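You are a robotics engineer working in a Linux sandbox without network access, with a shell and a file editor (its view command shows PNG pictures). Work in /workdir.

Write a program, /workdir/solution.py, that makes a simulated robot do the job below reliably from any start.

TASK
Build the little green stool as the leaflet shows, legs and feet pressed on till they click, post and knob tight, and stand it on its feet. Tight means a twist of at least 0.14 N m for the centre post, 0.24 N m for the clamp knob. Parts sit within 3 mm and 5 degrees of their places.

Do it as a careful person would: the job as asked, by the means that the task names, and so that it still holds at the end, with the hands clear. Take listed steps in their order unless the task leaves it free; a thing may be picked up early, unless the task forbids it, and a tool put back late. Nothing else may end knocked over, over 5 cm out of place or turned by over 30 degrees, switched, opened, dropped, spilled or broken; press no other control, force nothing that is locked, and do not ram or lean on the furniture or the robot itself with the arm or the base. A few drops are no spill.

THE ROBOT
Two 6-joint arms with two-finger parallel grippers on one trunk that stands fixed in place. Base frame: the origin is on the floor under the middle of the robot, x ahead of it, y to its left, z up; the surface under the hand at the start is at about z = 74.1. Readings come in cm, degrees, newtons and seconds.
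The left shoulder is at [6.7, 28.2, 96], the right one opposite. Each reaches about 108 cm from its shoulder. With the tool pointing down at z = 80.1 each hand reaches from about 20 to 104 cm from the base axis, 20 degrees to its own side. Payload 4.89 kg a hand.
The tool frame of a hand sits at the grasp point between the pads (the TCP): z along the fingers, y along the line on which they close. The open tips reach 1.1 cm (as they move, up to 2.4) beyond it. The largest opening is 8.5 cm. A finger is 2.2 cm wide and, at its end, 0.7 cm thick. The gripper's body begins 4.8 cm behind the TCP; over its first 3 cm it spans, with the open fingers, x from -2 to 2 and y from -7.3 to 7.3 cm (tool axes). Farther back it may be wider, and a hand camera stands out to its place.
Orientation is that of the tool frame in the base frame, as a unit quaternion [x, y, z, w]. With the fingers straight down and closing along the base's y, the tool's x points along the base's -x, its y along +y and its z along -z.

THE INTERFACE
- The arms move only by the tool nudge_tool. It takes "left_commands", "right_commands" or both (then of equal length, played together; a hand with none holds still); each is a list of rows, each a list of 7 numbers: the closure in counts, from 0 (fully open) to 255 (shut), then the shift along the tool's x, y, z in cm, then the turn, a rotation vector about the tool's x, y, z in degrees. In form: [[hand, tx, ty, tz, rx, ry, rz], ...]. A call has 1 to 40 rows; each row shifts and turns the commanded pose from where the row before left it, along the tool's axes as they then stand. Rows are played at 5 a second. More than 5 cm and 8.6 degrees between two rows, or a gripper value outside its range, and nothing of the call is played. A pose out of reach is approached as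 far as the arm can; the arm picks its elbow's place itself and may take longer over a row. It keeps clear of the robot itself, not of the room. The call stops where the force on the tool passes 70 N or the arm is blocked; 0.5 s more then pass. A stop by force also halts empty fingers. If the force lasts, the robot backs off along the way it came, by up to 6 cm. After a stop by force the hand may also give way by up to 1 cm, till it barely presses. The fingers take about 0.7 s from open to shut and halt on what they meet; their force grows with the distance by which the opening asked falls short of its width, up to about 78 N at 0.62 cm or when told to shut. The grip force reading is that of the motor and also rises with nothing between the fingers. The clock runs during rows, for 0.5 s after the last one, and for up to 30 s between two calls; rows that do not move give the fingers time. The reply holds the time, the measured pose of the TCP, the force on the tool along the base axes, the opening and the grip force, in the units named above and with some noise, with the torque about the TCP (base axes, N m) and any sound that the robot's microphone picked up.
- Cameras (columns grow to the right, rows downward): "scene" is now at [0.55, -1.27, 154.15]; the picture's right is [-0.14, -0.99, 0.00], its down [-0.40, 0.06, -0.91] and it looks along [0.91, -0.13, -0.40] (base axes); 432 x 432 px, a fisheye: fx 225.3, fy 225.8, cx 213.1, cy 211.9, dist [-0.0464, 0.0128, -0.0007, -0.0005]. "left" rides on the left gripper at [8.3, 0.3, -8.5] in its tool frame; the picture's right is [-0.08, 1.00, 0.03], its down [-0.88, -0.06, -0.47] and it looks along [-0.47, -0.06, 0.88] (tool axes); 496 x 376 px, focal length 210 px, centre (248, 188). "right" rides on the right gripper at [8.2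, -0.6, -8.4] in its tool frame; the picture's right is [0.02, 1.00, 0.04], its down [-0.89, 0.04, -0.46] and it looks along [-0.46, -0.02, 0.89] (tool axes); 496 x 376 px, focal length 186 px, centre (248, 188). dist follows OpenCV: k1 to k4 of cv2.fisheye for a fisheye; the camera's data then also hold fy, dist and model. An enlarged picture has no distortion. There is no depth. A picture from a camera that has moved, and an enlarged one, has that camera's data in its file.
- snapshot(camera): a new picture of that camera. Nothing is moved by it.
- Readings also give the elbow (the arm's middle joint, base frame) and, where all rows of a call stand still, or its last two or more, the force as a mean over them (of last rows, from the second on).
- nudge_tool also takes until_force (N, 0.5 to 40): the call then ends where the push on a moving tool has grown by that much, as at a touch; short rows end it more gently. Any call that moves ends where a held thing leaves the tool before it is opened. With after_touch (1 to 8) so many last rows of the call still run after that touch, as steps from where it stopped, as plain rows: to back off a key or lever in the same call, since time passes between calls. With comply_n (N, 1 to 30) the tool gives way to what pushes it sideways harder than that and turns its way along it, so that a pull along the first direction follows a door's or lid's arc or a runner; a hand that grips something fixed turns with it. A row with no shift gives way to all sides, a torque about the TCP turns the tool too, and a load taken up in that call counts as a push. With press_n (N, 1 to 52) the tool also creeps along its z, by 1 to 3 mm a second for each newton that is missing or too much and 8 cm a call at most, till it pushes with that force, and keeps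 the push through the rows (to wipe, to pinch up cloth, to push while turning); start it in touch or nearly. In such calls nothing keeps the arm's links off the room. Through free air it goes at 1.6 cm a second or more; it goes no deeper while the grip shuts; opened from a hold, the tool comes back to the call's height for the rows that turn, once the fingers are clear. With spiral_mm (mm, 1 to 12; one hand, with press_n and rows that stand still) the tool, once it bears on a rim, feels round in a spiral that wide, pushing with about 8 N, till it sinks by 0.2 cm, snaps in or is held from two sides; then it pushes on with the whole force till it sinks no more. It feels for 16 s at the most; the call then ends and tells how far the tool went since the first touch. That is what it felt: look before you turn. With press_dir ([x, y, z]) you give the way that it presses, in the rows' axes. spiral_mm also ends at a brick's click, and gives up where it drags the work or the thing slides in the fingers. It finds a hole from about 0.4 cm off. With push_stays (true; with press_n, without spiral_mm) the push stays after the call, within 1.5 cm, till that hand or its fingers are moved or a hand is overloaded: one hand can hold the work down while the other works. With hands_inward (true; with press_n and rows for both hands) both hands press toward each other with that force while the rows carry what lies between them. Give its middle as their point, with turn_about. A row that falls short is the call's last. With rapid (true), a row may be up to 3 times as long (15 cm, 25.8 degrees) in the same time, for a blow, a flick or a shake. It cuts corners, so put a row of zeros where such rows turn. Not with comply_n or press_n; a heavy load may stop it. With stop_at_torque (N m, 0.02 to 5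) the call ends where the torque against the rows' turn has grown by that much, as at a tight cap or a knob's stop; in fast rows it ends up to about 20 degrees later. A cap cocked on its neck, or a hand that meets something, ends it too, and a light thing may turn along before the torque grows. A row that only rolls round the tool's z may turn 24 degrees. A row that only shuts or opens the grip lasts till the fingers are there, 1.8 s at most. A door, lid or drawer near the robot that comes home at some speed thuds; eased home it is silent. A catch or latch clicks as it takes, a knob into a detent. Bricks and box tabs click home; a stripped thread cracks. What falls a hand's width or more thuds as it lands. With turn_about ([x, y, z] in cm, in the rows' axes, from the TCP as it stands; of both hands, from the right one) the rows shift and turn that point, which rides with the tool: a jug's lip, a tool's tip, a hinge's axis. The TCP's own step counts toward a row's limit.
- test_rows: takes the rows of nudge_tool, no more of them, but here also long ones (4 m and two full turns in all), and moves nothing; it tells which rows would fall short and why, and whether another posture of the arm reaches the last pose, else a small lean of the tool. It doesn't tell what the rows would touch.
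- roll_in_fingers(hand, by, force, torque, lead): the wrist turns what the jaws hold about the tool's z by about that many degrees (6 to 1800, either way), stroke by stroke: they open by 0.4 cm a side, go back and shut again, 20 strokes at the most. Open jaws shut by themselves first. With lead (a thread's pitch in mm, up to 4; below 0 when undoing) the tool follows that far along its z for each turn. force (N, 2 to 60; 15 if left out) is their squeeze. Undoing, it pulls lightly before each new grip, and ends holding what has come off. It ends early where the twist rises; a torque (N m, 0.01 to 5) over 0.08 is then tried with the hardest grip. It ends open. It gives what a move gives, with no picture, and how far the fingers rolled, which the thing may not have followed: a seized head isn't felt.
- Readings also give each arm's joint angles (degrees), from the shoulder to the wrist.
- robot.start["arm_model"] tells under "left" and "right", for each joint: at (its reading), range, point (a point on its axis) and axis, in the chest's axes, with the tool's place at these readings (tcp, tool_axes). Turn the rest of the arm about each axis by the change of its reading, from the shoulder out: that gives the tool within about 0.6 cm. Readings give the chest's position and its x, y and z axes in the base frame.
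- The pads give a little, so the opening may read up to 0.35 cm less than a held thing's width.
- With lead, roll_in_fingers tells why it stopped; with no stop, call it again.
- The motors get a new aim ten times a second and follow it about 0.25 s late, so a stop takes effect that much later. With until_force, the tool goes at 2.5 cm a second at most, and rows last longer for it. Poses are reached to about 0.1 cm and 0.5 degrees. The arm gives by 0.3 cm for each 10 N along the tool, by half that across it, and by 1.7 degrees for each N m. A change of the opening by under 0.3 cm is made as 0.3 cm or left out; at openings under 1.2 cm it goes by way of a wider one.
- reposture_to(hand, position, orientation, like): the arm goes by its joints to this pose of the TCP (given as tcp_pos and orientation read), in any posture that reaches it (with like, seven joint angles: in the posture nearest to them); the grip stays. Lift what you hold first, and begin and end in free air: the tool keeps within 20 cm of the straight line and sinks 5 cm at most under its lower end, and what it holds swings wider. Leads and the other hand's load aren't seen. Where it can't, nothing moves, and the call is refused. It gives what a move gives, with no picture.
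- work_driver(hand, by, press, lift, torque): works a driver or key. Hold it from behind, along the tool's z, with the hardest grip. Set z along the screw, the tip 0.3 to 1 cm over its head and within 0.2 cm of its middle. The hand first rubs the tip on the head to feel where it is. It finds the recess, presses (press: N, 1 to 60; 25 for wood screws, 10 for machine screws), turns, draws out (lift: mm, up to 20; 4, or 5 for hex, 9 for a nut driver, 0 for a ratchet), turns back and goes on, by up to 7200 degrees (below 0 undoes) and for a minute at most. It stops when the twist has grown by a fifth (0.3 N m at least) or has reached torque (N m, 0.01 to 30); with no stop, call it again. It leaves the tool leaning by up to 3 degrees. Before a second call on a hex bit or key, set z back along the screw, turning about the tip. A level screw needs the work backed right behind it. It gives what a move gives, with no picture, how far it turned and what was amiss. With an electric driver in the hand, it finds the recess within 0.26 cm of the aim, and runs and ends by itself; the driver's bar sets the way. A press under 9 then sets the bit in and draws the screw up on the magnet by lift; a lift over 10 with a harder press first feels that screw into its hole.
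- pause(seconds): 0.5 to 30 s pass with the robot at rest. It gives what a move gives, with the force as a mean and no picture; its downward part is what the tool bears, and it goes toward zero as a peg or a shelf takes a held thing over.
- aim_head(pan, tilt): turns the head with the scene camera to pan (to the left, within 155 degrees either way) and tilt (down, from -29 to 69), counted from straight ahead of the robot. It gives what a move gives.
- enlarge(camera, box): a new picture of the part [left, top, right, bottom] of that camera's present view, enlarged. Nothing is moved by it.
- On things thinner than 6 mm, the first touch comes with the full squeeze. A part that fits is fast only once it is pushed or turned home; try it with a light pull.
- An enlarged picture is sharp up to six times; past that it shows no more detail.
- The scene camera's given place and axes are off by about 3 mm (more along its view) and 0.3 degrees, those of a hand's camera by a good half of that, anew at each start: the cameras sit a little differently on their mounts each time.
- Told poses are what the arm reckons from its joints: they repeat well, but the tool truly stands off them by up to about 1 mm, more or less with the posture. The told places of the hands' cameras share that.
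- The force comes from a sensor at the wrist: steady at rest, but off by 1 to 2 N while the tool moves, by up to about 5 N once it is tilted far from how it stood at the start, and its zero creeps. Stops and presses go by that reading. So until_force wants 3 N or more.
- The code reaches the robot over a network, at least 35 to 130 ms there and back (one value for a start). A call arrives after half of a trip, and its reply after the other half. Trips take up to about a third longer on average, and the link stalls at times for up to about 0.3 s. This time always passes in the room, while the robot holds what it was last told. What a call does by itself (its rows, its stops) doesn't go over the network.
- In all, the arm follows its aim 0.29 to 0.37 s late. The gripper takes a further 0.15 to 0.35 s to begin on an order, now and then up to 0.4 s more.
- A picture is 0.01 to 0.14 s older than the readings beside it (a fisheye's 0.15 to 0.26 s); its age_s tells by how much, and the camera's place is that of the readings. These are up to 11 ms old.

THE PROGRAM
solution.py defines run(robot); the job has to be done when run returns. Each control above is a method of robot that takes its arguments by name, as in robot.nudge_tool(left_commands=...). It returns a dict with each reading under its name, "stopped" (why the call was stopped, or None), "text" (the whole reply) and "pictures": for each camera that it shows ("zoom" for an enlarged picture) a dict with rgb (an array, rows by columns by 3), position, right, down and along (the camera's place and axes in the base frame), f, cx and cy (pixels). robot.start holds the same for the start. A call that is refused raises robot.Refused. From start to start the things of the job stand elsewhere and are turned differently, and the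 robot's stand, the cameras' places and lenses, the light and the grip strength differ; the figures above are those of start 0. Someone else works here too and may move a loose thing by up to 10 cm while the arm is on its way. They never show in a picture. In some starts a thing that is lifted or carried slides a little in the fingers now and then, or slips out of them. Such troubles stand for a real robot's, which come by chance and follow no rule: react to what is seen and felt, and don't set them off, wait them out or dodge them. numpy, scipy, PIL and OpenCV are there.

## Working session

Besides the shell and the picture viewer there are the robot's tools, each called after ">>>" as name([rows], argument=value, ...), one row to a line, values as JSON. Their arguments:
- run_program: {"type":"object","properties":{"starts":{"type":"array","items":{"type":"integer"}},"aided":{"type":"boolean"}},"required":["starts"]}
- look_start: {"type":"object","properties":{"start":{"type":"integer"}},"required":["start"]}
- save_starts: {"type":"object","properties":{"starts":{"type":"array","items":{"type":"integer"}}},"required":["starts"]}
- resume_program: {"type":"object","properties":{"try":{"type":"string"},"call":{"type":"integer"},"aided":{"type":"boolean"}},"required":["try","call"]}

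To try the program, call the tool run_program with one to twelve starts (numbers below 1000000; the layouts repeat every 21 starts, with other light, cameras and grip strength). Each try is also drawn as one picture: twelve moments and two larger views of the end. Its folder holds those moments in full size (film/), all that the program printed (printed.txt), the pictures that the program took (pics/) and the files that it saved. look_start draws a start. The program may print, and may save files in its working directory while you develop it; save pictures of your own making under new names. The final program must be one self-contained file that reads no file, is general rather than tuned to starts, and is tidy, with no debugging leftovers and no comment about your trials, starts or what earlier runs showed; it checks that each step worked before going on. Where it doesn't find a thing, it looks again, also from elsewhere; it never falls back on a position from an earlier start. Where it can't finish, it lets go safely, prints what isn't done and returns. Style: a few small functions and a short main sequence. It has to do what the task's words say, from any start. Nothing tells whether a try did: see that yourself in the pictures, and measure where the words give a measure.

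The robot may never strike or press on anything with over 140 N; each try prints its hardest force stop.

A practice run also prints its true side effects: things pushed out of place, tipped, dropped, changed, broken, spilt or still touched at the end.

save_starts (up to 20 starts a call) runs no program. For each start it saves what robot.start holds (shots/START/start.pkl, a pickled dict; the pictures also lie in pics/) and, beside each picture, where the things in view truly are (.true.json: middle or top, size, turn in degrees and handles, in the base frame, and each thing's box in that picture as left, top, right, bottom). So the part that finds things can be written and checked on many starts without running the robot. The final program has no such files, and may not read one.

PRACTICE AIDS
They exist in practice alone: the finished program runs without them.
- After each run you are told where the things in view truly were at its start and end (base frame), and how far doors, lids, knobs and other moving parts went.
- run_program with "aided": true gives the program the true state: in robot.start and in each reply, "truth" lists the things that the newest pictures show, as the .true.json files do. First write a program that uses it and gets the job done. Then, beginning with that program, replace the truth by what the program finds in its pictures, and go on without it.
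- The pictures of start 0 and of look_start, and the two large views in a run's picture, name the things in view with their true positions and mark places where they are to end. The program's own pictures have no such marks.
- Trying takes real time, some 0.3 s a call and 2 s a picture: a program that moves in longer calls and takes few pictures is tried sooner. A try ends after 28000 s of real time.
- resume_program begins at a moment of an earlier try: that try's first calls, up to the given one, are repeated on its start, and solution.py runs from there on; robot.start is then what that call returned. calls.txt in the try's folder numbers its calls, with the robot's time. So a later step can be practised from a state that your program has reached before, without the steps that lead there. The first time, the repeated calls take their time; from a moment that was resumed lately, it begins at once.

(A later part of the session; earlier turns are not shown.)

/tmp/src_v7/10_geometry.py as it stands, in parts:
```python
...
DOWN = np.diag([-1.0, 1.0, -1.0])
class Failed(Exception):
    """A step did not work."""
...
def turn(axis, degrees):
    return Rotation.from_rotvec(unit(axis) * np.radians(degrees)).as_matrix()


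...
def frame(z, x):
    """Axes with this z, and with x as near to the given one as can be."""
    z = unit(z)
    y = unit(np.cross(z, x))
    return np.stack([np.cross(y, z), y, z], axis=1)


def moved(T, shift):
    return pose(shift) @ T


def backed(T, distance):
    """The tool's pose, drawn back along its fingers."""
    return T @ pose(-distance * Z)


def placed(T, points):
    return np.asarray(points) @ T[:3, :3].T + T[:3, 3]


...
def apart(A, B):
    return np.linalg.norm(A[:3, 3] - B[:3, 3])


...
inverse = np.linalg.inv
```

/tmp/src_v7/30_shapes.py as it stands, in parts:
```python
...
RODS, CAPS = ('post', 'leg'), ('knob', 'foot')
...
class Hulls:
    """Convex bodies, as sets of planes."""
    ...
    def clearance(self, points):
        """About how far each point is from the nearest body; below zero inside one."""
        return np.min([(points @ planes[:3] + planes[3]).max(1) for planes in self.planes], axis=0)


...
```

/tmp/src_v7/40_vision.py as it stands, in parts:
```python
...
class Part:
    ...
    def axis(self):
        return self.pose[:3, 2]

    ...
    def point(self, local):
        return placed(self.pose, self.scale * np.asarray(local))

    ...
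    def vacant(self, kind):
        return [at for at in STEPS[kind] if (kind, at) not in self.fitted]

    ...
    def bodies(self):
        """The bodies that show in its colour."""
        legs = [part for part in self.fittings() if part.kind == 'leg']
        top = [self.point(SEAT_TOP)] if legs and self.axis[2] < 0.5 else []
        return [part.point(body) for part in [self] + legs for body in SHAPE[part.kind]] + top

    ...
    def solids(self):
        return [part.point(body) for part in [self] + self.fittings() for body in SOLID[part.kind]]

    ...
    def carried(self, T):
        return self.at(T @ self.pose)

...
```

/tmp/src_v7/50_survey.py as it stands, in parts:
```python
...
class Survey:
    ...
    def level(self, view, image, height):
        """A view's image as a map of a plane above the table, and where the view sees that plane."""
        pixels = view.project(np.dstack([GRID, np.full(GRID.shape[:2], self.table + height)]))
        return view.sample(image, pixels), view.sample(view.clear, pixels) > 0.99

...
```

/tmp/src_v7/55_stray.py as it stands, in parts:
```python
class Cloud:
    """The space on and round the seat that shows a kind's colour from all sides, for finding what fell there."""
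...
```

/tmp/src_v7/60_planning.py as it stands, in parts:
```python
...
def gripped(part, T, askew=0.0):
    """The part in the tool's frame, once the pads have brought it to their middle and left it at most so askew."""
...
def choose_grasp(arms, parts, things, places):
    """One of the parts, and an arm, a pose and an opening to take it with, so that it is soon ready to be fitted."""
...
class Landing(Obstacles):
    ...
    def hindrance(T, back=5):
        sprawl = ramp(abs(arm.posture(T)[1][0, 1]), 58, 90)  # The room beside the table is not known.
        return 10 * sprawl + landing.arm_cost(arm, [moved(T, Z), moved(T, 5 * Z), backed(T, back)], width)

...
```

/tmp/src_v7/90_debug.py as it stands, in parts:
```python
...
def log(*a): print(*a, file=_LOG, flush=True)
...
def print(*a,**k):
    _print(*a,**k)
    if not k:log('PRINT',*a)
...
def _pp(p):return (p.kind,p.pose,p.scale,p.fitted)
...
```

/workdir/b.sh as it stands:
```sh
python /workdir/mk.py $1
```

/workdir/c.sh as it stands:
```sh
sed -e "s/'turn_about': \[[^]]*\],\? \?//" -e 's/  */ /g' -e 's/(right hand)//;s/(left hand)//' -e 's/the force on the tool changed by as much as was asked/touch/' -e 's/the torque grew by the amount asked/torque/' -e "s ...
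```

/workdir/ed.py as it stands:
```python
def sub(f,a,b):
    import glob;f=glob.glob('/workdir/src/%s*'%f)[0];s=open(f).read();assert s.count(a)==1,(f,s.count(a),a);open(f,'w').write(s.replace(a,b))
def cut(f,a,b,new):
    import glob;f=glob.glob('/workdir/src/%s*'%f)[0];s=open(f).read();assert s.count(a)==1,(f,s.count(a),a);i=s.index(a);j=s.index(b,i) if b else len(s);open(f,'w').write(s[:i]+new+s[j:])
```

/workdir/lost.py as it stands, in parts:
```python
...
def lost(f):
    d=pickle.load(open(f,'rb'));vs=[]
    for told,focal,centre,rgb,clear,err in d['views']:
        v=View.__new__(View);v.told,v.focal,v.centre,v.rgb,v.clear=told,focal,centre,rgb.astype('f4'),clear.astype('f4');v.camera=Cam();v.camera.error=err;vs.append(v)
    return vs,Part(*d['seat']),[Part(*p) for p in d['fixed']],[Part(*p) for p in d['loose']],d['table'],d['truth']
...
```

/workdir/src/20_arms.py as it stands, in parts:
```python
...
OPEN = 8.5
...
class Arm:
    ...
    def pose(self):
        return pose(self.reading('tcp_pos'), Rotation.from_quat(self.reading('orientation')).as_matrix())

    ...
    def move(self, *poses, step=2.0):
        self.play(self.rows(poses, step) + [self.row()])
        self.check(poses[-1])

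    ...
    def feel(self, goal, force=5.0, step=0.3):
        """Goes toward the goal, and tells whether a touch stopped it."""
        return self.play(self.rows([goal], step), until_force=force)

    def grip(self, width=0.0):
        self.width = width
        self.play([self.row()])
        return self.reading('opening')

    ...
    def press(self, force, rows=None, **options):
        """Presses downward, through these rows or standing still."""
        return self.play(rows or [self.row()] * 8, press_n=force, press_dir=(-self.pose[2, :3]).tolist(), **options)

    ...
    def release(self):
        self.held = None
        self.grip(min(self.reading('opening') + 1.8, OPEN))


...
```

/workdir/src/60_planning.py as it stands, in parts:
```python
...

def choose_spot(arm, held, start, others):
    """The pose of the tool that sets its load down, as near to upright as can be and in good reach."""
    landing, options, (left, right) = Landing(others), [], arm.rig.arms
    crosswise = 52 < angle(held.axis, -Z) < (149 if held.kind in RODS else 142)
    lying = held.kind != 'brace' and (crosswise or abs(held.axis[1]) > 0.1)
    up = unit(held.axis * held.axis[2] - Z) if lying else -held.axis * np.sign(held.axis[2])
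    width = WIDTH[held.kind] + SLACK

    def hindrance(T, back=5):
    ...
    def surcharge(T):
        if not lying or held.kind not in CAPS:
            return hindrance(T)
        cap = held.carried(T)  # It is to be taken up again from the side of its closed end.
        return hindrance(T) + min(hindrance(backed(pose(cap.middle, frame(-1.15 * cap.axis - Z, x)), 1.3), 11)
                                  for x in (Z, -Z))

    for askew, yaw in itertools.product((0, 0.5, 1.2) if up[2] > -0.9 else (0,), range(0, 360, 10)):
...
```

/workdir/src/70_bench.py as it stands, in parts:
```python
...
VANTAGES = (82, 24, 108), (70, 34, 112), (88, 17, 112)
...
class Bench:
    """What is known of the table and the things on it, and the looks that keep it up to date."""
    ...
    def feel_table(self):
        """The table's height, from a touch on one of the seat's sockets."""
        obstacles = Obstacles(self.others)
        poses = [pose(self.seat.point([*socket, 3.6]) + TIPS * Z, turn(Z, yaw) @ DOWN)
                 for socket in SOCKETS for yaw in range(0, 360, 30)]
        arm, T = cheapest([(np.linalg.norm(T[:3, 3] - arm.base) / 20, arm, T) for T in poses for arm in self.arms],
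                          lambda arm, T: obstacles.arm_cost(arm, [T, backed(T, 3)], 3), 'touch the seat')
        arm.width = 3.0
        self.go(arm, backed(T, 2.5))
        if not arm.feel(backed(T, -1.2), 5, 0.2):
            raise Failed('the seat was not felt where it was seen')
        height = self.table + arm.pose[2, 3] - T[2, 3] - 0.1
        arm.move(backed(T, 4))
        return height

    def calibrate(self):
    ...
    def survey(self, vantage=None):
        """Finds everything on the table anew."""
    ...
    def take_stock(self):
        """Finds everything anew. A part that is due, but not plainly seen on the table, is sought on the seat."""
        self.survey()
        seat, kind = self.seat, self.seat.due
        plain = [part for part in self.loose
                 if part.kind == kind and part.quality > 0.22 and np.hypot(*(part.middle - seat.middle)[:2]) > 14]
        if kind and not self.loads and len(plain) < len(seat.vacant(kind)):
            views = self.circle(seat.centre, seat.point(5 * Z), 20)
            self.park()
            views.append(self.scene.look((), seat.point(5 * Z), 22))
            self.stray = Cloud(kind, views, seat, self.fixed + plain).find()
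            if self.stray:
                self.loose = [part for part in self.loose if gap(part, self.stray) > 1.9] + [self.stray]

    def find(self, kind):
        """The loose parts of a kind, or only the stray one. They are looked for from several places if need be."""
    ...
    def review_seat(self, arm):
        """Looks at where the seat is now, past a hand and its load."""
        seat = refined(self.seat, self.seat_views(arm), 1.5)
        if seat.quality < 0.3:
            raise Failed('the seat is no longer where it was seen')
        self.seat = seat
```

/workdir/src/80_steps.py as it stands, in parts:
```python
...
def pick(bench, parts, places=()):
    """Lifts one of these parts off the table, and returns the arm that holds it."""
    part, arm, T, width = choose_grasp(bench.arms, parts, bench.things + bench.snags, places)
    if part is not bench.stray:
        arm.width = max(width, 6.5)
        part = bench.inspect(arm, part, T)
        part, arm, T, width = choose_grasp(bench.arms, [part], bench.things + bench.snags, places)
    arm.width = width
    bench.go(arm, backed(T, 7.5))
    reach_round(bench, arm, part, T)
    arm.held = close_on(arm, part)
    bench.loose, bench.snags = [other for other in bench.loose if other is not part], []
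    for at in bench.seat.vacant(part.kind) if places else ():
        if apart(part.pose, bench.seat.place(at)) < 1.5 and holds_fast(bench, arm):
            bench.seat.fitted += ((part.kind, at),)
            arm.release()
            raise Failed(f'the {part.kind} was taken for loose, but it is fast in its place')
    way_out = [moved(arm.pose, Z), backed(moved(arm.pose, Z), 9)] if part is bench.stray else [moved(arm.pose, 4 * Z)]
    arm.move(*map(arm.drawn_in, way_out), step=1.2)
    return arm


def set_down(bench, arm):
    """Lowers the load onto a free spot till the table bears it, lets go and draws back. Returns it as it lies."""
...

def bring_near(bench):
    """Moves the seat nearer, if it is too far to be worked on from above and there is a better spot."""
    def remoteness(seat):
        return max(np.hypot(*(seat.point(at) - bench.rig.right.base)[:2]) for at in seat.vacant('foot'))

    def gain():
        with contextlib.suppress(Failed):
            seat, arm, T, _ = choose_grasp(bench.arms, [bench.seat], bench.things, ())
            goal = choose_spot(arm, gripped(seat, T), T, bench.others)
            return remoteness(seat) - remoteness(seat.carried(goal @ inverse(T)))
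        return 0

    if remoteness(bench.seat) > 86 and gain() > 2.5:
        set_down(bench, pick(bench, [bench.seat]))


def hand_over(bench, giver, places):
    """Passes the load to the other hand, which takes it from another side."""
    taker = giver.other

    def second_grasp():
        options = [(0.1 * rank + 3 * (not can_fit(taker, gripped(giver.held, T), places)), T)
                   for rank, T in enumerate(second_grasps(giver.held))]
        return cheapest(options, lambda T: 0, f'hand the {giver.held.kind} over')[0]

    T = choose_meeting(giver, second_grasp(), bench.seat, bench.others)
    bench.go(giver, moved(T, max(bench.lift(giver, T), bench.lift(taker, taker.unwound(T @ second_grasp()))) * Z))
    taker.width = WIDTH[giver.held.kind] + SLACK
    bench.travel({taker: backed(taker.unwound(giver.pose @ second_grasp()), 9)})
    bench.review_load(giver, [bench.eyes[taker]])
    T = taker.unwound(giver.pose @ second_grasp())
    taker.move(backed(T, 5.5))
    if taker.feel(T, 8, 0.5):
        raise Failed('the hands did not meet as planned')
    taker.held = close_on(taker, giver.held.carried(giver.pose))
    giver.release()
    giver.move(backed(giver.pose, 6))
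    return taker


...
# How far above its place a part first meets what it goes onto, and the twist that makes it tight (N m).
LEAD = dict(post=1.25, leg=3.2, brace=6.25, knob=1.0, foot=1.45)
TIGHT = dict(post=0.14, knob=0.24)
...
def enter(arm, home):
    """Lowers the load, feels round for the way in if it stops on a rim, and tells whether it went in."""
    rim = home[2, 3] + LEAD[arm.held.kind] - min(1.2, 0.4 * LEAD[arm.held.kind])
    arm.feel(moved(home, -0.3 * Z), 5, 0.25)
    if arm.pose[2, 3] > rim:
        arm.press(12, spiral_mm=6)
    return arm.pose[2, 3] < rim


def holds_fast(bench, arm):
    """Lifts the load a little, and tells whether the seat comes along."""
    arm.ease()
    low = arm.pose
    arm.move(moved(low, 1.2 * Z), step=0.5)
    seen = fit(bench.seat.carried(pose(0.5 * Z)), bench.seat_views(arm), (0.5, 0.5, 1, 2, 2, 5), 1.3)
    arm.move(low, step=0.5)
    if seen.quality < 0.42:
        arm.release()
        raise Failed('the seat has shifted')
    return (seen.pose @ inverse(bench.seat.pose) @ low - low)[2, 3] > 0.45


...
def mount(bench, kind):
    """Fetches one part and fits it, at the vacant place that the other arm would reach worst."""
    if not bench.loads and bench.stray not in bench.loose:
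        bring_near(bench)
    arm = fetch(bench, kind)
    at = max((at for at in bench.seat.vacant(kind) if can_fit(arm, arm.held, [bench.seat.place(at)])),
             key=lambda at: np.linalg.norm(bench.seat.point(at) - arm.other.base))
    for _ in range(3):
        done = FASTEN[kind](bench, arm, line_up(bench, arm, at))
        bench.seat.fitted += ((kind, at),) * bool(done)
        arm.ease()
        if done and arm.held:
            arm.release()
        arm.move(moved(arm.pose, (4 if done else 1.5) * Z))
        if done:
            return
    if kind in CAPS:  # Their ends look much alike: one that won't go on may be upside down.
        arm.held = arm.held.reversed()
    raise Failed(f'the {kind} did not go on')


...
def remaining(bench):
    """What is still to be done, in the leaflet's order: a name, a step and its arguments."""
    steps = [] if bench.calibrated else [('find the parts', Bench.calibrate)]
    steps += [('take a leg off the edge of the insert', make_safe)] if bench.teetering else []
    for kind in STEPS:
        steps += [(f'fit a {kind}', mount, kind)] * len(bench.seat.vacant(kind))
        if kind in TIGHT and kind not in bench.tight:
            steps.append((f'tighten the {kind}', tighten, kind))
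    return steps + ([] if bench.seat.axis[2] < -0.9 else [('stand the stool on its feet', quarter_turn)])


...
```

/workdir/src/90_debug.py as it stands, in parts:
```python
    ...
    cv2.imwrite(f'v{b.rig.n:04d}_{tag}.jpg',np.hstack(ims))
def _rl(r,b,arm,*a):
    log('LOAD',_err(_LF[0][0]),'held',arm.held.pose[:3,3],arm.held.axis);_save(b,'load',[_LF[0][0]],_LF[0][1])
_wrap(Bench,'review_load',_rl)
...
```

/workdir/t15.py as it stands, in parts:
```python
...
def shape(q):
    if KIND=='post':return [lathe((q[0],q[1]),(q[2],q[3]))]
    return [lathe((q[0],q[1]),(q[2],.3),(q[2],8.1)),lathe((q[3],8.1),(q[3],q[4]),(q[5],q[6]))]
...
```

```bash
cd /workdir; cat src/55_stray.py; grep "STRAY\|^ *brace" runs/053_start87/log.txt | head -8 | sh c.sh; python - <<'E'
import cv2
im=cv2.imread('runs/053_start87/v0075_stray.jpg');print(im.shape)
import numpy as np
w=im.shape[1]//2
cv2.imwrite('/tmp/m.png',cv2.resize(np.vstack([im[:,:w],im[:,w:2*w]]),None,fx=.8,fy=.8))
E
cat lost.py | head -30; ls runs/*/lost*.pkl | wc -l
```

```text
class Cloud:
    """The space on and round the seat that shows a kind's colour from all sides, for finding what fell there."""

    STEP = 0.5

    def __init__(self, kind, views, seat, others):
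        self.views, self.model = views, Part(kind, pose(-Z * LENGTH[kind] / 2 * seat.scale), seat.scale)
        self.corner = seat.pose[:3, 3] - (22, 22, 0)
        points, least, seen = self.corner + self.STEP * np.moveaxis(np.indices((88, 88, 50)), 0, -1), 1, 0
        for view, colour in zip(views, Survey(views, self.corner[2], seat.scale).colours):
            pixels, image = view.project(points.reshape(88, -1, 3)), likeness(colour, TINT[kind]) * view.clear
            view.hide([body for part in seat.fittings() for body in part.solids()])
            view.lenient = True
            least = np.minimum(least, 1 - view.sample((1 - image) * view.clear, pixels))
            seen = seen + view.sample(image, pixels)
        self.filled = (least * ramp(seen, 1.5, 2.5)).reshape(points.shape[:3])
        points, size = points[self.filled > 0], np.linalg.norm(np.ptp(np.vstack(self.model.solids()), axis=0))
        known = Hulls(body for part in [seat] + others for body in part.solids())
        near = Hulls(seat.solids()).clearance(points) < size
        self.filled[self.filled > 0] *= near & (known.clearance(points) > 0.2)

    def guesses(self):
        """Scores and poses at which the part's shape fills the cloud best, from a random search."""
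        random, model = np.random.default_rng(0), self.model
        spread = np.abs(np.vstack(model.solids())).max(0) + 1.5
        probes = random.uniform(-spread, spread, (3000, 3))
        depth = Hulls(model.solids()).clearance(probes)
        probes = np.vstack([probes[depth < -0.1][:100], probes[np.abs(depth - 1) < 0.4][:100]])

        def scores(places, turns):
            points = places[:, :, None] + Rotation.from_quat(turns).as_matrix() @ probes.T
            cells = np.moveaxis(points - self.corner[:, None], 1, 0) / self.STEP
            return ndimage.map_coordinates(self.filled, cells, order=1) @ np.repeat([0.01, -0.007], 100)

        cells = np.argwhere(self.filled >= self.filled.max() / 2)
        places, turns = self.corner + self.STEP * random.choice(cells, 20000), unit(random.normal(size=(20000, 4)))
        best = np.argsort(-scores(places, turns))[:40]
        for size in np.geomspace(1.5, 0.1, 14):
            places, turns = (np.repeat(old[best], 50, axis=0) for old in (places, turns))
            jolts = size * random.normal(size=(2000, 7)) * (np.arange(2000)[:, None] % 50 / 50)
            places, turns = places + jolts[:, :3], unit(turns + jolts[:, 3:] / spread.max())
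            rated = scores(places, turns)
            best = rated.reshape(40, 50).argmax(1) + 50 * np.arange(40)
        return [(rated[i], model.carried(pose(places[i], Rotation.from_quat(turns[i]).as_matrix()))) for i in best]

    def find(self):
        """The part, if it is there. A leg has the seat's colour, so its edges have to show well."""
        fitted = [(score, refined(part, self.views)) for score, part in self.guesses() if score > 0.12]
        score, part = max(fitted + [(0, self.model)], key=lambda pair: pair[0] * pair[1].quality ** 2)
        least_merit, least_quality = (0.3, 0.45) if part.kind == 'leg' else (0.06, 0)
        if score * part.quality > least_merit and part.quality > least_quality:
            return refined(part, self.views, 0.6)
        return None
 brace [ 90.42 -47.85 75.7 ] ax[ 0.02 -0.01 1. ] q0.62 
 brace [ 90.43 -47.83 75.77] ax[ 0.02 -0.01 1. ] q0.64 
 brace [ 90.5 -47.84 75.72] ax[ 0.02 -0.01 1. ] q0.64 
STRAY post [105.92 -29.6 74.93] ax[-0.1 -0.99 0.01] q0.53
 brace [ 90.42 -47.8 75.78] ax[ 0.02 -0.01 1. ] q0.64 
STRAY post [105.7 -29.29 75.28] ax[-0.05 -1. -0.08] q0.48
 brace [ 90.39 -47.81 75.79] ax[ 0.02 -0.01 1. ] q0.64 
STRAY post [105.71 -27.6 75.51] ax[ 0.11 0.99 -0.02] q0.45
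(376, 2856, 3)
from vt import *
import pickle
class Cam:pass
def lost(f):
    d=pickle.load(open(f,'rb'));vs=[]
    for told,focal,centre,rgb,clear,err in d['views']:
        v=View.__new__(View);v.told,v.focal,v.centre,v.rgb,v.clear=told,focal,centre,rgb.astype('f4'),clear.astype('f4');v.camera=Cam();v.camera.error=err;vs.append(v)
    return vs,Part(*d['seat']),[Part(*p) for p in d['fixed']],[Part(*p) for p in d['loose']],d['table'],d['truth']
if __name__=='__main__':
    ims=[]
    for f in sys.argv[1:]:ims+=[cv2.resize(np.uint8(v.rgb[...,::-1]*(.6+.4*v.clear[...,None])),(400,303)) for v in lost(f)[0]]
    cv2.imwrite('/tmp/m.png',tile(ims,3))
88
```

View /tmp/m.png

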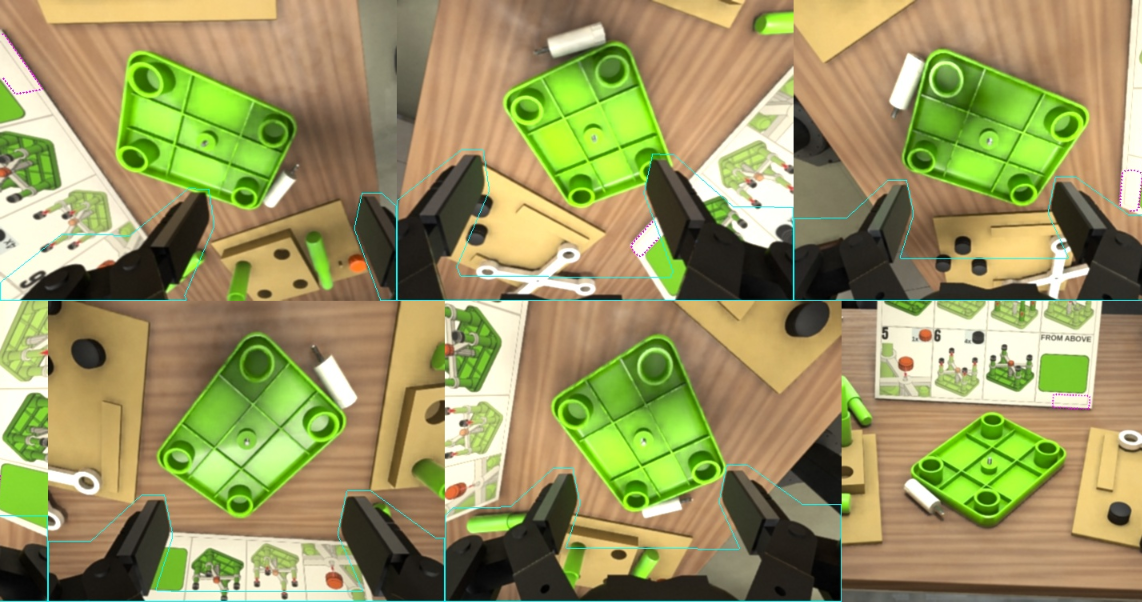

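```bash
cd /workdir; cp -r src /tmp/src_v8; python - <<'E'
from ed import *
# stray search keeps off the leaflet
sub('55',"""        known = Hulls(body for part in [seat] + others for body in part.solids())
        near = Hulls(seat.solids()).clearance(points) < size
        self.filled[self.filled > 0] *= near & (known.clearance(points) > 0.2)
""","""        unknown = [Hulls(part.solids()).clearance(points) > (3 if part.kind == 'leaflet' else 0.2)
                   for part in [seat] + others]
        self.filled[self.filled > 0] *= np.all(unknown, axis=0) & (Hulls(seat.solids()).clearance(points) < size)
""")
sub('70',"""        plain = [part for part in self.loose
                 if part.kind == kind and part.quality > 0.22 and np.hypot(*(part.middle - seat.middle)[:2]) > 14]
        if kind and not self.loads and len(plain) < len(seat.vacant(kind)):
""","""        plain = [part for part in self.loose if part.quality > 0.22 and np.hypot(*(part.middle - seat.middle)[:2]) > 14]
        if kind and not self.loads and sum(part.kind == kind for part in plain) < len(seat.vacant(kind)):
""")
# the touch counts only if the seat stayed
sub('70',"""        arm.move(backed(T, 4))
        return height
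""","""        arm.move(backed(T, 9))
        if apart(self.seat.pose, self.review_seat(arm).pose) > 0.9:
            raise Failed('the seat was moved before it was felt')
        return height
""")
sub('70',"""            raise Failed('the seat is no longer where it was seen')
        self.seat = seat
""","""            raise Failed('the seat is no longer where it was seen')
        self.seat = seat
        return seat
""")
# brace regrasp
sub('60',"""        if not lying or held.kind not in CAPS:
            return hindrance(T)
        cap = held.carried(T)  # It is to be taken up again from the side of its closed end.
        return hindrance(T) + min(hindrance(backed(pose(cap.middle, frame(-1.15 * cap.axis - Z, x)), 1.3), 11)
                                  for x in (Z, -Z))
""","""        return hindrance(T) + min((hindrance(again, 11) for again in regrasps(held.carried(T))), default=0)
""")
sub('60',"""def choose_spot(arm""",'''def regrasps(part):
    """Poses to take a part up again in, where few will do: the brace by its middle, a lying cap by its closed end."""
    ways = []
    if part.kind == 'brace':
        ways = [part.pose[:3, :3] @ turn(Z, yaw) @ DOWN @ turn(Y, pitch) for yaw in (0, 180) for pitch in (0, 20, -20)]
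    elif part.kind in CAPS and not part.upright:
        ways = [frame(-1.15 * part.axis - Z, x) for x in (Z, -Z)]
    return [backed(pose(part.middle, axes), 1.3) for axes in ways]


def choose_spot(arm''')
# pecking, lift test
sub('80',"LEAD = dict(post=1.25,","LEAD = dict(post=1.4,")
sub('80',"""    arm.feel(moved(home, -0.3 * Z), 5, 0.25)
    if arm.pose[2, 3] > rim:
        arm.press(12, spiral_mm=6)
    return arm.pose[2, 3] < rim
""","""    arm.feel(moved(home, -0.3 * Z), 5, 0.25)
    for aside in [turn(Z, yaw) @ X * 0.22 for yaw in (0, 120, 240, 60, 180, 300)] + [0 * X]:
        if arm.pose[2, 3] > rim:
            arm.move(moved(arm.pose, 0.4 * Z), moved(home, aside + (arm.pose[2, 3] + 0.4 - home[2, 3]) * Z))
            arm.feel(moved(home, aside - 0.3 * Z), 5, 0.25)
    if arm.pose[2, 3] > rim:
        arm.press(12, spiral_mm=6)
    return arm.pose[2, 3] < rim
""")
sub('80','''tells whether the seat comes along."""''','''tells whether the seat comes along. If it slid in the fingers, it is tried anew."""''')
sub('80',"""    arm.move(low, step=0.5)
    if seen""","""    arm.feel(low, 9, 0.3)
    if seen""")
sub('80',"""    return (seen.pose @ inverse(bench.seat.pose) @ low - low)[2, 3] > 0.45
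""","""    lifted = (seen.pose @ inverse(bench.seat.pose) @ low - low)[2, 3] > 0.45
    return lifted or (apart(arm.pose, low) > 0.4 and holds_fast(bench, arm))
""")
# roll
sub('80',"""    arm.release()
    bench.seat = rolled[-1]
    arm.move(*poses[4:], backed(poses[-1], 5), step=0.8)
    bench.survey(VANTAGES[0])
""","""    arm.release()
    bench.seat = rolled[-1]
    for T, opening in zip(poses[4:], (6.6, OPEN)):  # The rim would jam between the fingers as it comes level.
        arm.move(T, step=0.8)
        arm.grip(opening)
    arm.move(backed(poses[-1], 5), step=0.8)
    bench.survey(VANTAGES[0])
""")
sub('80',"""    return steps + ([] if bench.seat.axis[2] < -0.9 else [('stand the stool on its feet', quarter_turn)])
""","""    if bench.seat.axis[2] > -0.9:
        return steps + [('stand the stool on its feet', quarter_turn)]
    return steps + ([] if bench.seat.quality else [('see that the stool stands', Bench.survey)])
""")
cut('80',"def bring_near","def hand_over",'''def hemmed_in(part, seat):
    """Whether a part lies on the table so hard against the seat that no finger fits between them."""
    local = placed(inverse(seat.pose), np.vstack(part.bodies())) / seat.scale
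    return -0.7 < (np.abs(local[:, :2]) - (11.5, 9)).max(1).min() < 1.2 and local[:, 2].min() < 1.2


def shift_seat(bench):
    """Moves the seat away from a part that is due, or nearer if it is too far to be worked on from above."""
    def remoteness(seat):
        return max(np.hypot(*(seat.point(at) - bench.rig.right.base)[:2]) for at in seat.vacant('foot'))

    hemmed = [part for part in bench.find(bench.seat.due) if hemmed_in(part, bench.seat)]
    if hemmed or (remoteness(bench.seat) > 86 and bench.stray not in bench.loose):
        try:
            seat, arm, T, _ = choose_grasp(bench.arms, [bench.seat], bench.things, ())
            goal = choose_spot(arm, gripped(seat, T), T, bench.others)
        except Failed:
            return
        if hemmed or remoteness(seat) - remoteness(seat.carried(goal @ inverse(T))) > 2.5:
            set_down(bench, pick(bench, [bench.seat]))


''')
sub('80',"""    if not bench.loads and bench.stray not in bench.loose:
        bring_near(bench)
""","""    if not bench.loads:
        shift_seat(bench)
""")
sub('90',"""def _rl(r,b,arm,*a):
""","""_rl0=Bench.review_load
def _rl1(b,arm,*a):
    h=arm.held;_rl0(b,arm,*a)
    if h.kind=='post':_pk.dump(dict(views=[(v.told,v.focal,v.centre,v.rgb.astype('f2'),v.clear.astype('u1'),v.camera.error) for v in _LF[0][1]],before=_pp(h),after=_pp(arm.held),T=arm.pose),open('held%04d.pkl'%b.rig.n,'wb'))
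Bench.review_load=_rl1
def _rl(r,b,arm,*a):
""")
E
sh b.sh; python chk.py; awk 'length>120' src/[1-8]*.py; grep -n "def hand_over" -B3 src/80_steps.py; cat vt.py t20.py | head -50
```

```text
unused globals {'run'}
foreign attrs ['LinAlgError', 'Refused', 'SPOTS', 'STEP', 'T', 'add', 'any', 'append', 'argmax', 'argmin', 'as_matrix', 'as_rotvec', 'astype', 'b64decode', 'choice', 'contextmanager', 'copy', 'count', 'default_rng', 'dump', 'equations', 'extend', 'fromkeys', 'get', 'inv', 'items', 'join', 'max', 'mean', 'min', 'norm', 'normal', 'pinv', 'pop', 'reshape', 'round', 'setdefault', 'shape', 'solve', 'split', 'splitlines', 'start', 'startswith', 'sum', 'suppress', 'time', 'tolist', 'uniform', 'update', 'upper', 'values']
unused attrs {'run'}
111-            set_down(bench, pick(bench, [bench.seat]))
112-
113-
114:def hand_over(bench, giver, places):
import glob,json,sys,time
exec(''.join(open(f).read() for f in sorted(glob.glob('src/[1-8]*.py'))))
from ds import RUNS,truth,tablez,load,tile
np.set_printoptions(precision=2,suppress=True,linewidth=220)
NAMES={'stool leg':'leg','centre post':'post','clamp knob':'knob','rubber foot':'foot','cross brace':'brace','stool seat':'seat'}
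class Cam:
    def __init__(s,r,name):
        s.name=name;s.arm=name!='scene';s.error=np.zeros(6);s.doubt=np.array([.3,.3,.5,.3,.3,.3])*(.55 if s.arm else 1)
        if s.arm:
            import re
            l=[x for x in open(r+'/log.txt') if x.startswith('  #7 ')][0];p=eval(re.search(name[0].upper()+r'\d+ (\[.*?\])',l)[1]);sd=1 if name=='left' else -1
            s.mount=inverse(pose(p,frame([0,sd*np.sin(.42),-np.cos(.42)],sd*Y)))@camera_pose(load(r+'/pics/'+('008_left' if sd>0 else '009_right')))
    def view(s,f,w=8.5):
        v=View(load(f),s)
        if s.arm:v.hide([placed(v.told@inverse(s.mount),b) for b in fingers(w)])
        return v
def dataset(r):
    C={n:Cam(r,n) for n in('scene','left','right')};P=[f for f in sorted(glob.glob(r+'/pics/*.png')) if '/000_' not in f][1:]
    sv=[C['scene'].view(P[0]),C['scene'].view(P[1]),C['left'].view(P[3]),C['right'].view(P[4])]
    cal=[C['right' if 'right' in f else 'left'].view(f) for f in P[5:10]]
    idx=json.load(open(r+'/index.json'))[5:] if glob.glob(r+'/index.json') else []
    th=truth(r);seat=[t for t in th if t['name']=='stool seat'][0]
    close=[([t for t in th if t['centre']==c][0],[C['left' if c[1]>seat['centre'][1] else 'right'].view(f,5.2) for f in P[10+2*i:12+2*i]]) for i,(n,c,_) in enumerate(idx)]
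    return C,sv,cal,close,th,seat
def draw(v,parts,mask=True):
    im=np.clip(v.rgb[:,:,::-1]*1.3,0,255).astype('u1').copy()
    if mask:cv2.drawContours(im,cv2.findContours((v.clear<.5).astype('u1'),cv2.RETR_LIST,1)[0],-1,(255,255,0),1)
    for p in parts:
        for u in v.project(v.outline(p.bodies(),v.clear)[0]):cv2.circle(im,tuple(np.int32(u*8+4)),4,(255,0,255),-1,shift=3)
    return im
from vt import *
import pickle
class Rb:start={}
g=Rig(Rb)
def put(a,T):g.state[a.name+'_tcp_pos']=T[:3,3];g.state[a.name+'_orientation']=Rotation.from_matrix(T[:3,:3]).as_quat()
for a in g.arms:put(a,a.rest)
d=pickle.load(open(sys.argv[1],'rb'));seat=Part(*d['seat']);fixed=[Part(*p) for p in d['fixed']];loose=[Part(*p) for p in d['loose']]
if __name__=='__main__':
  for p in fixed:print(p.kind,p.pose[:3,3],heading(p.pose[:3,0]))
  print(fixed[0].bodies())
  for part in [p for p in loose if p.kind==sys.argv[2]]:
    things=fixed+[p for p in loose if p is not part]+[seat];ob={t:Obstacles([t]) for t in things};res=[]
    for cost,T,w in grasps(part):
        for arm in g.arms:
            ps=[moved(T,.9*Z),backed(T,4),backed(T,7.5)]
            if all(arm.reaches(P,.3) for P in ps):
                balls=np.vstack([arm.balls(P,w) for P in ps]);m={t:(o.clearance(balls[:,:3])-balls[:,3]) for t,o in ob.items()};t=min(m,key=lambda t:m[t].min())
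                res.append((m[t].min(),t.kind,m[t].argmin()%(len(balls)//3),arm.name,cost,T[:3,3],T[:3,2],w))
    print(part.middle,len(res))
    for r in sorted(res,key=lambda r:-r[0])[:8]:print(*[np.round(x,2) if not isinstance(x,str) else x for x in r])
```

```bash
cd /workdir; cat > t25.py <<'E'
from lost import *
import re,os
seen=set()
for f in sorted(glob.glob('runs/0[45]*/lost*.pkl'),reverse=True):
    d=os.path.dirname(f);n=int(f[-8:-4]);L=open(d+'/log.txt').read().split('\n')
    i=[k for k,l in enumerate(L) if l.startswith('  #%d '%n)][0];old=L[i+1]
    vs,seat,fixed,_,table,_=lost(f)
    key=(d,seat.due,old[:16])
    if key in seen:continue
    seen.add(key)
    r=Cloud(seat.due,vs,seat,fixed).find()
    print(d[5:],n,seat.due,re.sub(' +',' ',old)[6:40],old[-5:],'->',r and (r.middle,round(r.quality,2),hemmed_in(r,seat)),flush=True)
    if len(seen)>24:break
E
timeout 550 python t25.py | sed 's/array//;s/np.float64//;s/np\.//'
```

```text
053_start87 209 post post [105.98 -29.56 74.91] ax[ 0.1 q0.53 -> (([79.77, -0.72, 74.9 ]), (0.6), True_)
053_start86 714 foot foot [ 85.97 -15.24 75.98] ax[ 0.8 q0.89 -> (([ 85.97, -15.24,  75.98]), (0.89), True_)
053_start86 593 foot foot [ 65.83 -21.39 75.74] ax[ 0.0 q0.79 -> (([ 65.83, -21.39,  75.74]), (0.79), False_)
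053_start84 163 post post [70.3 -8.24 76.88] ax[-1. -0. q0.82 -> (([70.3 , -8.24, 76.88]), (0.82), False_)
053_start103 615 foot foot [84.53 5.53 89.1 ] ax[ 0.01 0 q0.85 -> (([84.53,  5.53, 89.1 ]), (0.85), False_)
051_start82 477 leg None  None -> None
051_start75 301 post post [ 88.39 -24.44 74.7 ] ax[-0.6 q0.45 -> (([ 85.05, -23.41,  77.75]), (0.44), False_)
051_start75 272 post post [ 87.61 -25.02 73.28] ax[-0.5 q0.45 -> (([ 87.6 , -25.02,  73.29]), (0.45), False_)
051_start75 159 post post [ 84.31 -23.27 77.78] ax[-0.7 q0.41 -> (([ 84.31, -23.27,  77.78]), (0.41), False_)
051_start71 370 brace brace [ 81.47 -16.99 75.86] ax[ 0. q0.76 -> (([ 81.48, -17.04,  76.25]), (0.76), False_)
048_start61 216 leg leg [83.58 -4.93 75.87] ax[ 0.56 0 t90/0 -> None
048_start61 188 leg leg [84.92 -6.64 75.91] ax[ 0.09 - t89/0 -> None
048_start61 160 leg leg [85.25 -6.76 75.89] ax[ 0.05 - t89/0 -> None
048_start61 134 leg None  None -> None
048_start61 80 leg leg [86.24 -6.55 75.83] ax[ 0.01 - t89/0 -> None
048_start61 26 leg leg [87.34 -6.71 75.88] ax[-0.03 - t89/0 -> None
042_start68 136 post post [78.8 1.36 76.17] ax[ 0.88 -0 3/103 -> (([78.8 ,  1.36, 76.17]), (0.74), False_)
042_start62 101 post post [78.15 -6.04 76.83] ax[ 0.95  80/80 -> (([78.15, -6.03, 76.84]), (0.76), False_)
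042_start61 402 leg leg [83.3 -7.18 75.8 ] ax[ 0.17 -0 t89/0 -> None
042_start61 376 leg leg [84.43 -7.32 75.86] ax[ 0.16 - t89/0 -> None
042_start61 350 leg leg [85.92 -6.71 75.93] ax[ 0.06 - t89/0 -> None
042_start61 323 leg leg [87.1 -6.58 75.84] ax[ 0.02 -1 t89/0 -> None
042_start61 297 leg None  None -> None
042_start61 271 leg leg [87.35 -6.58 75.84] ax[-0.02 - t89/0 -> None
041_start13 221 foot foot [70.46 -8.02 75.24] ax[ 0.12  90/90 -> (([70.46, -8.02, 75.25]), (0.74), False_)
```

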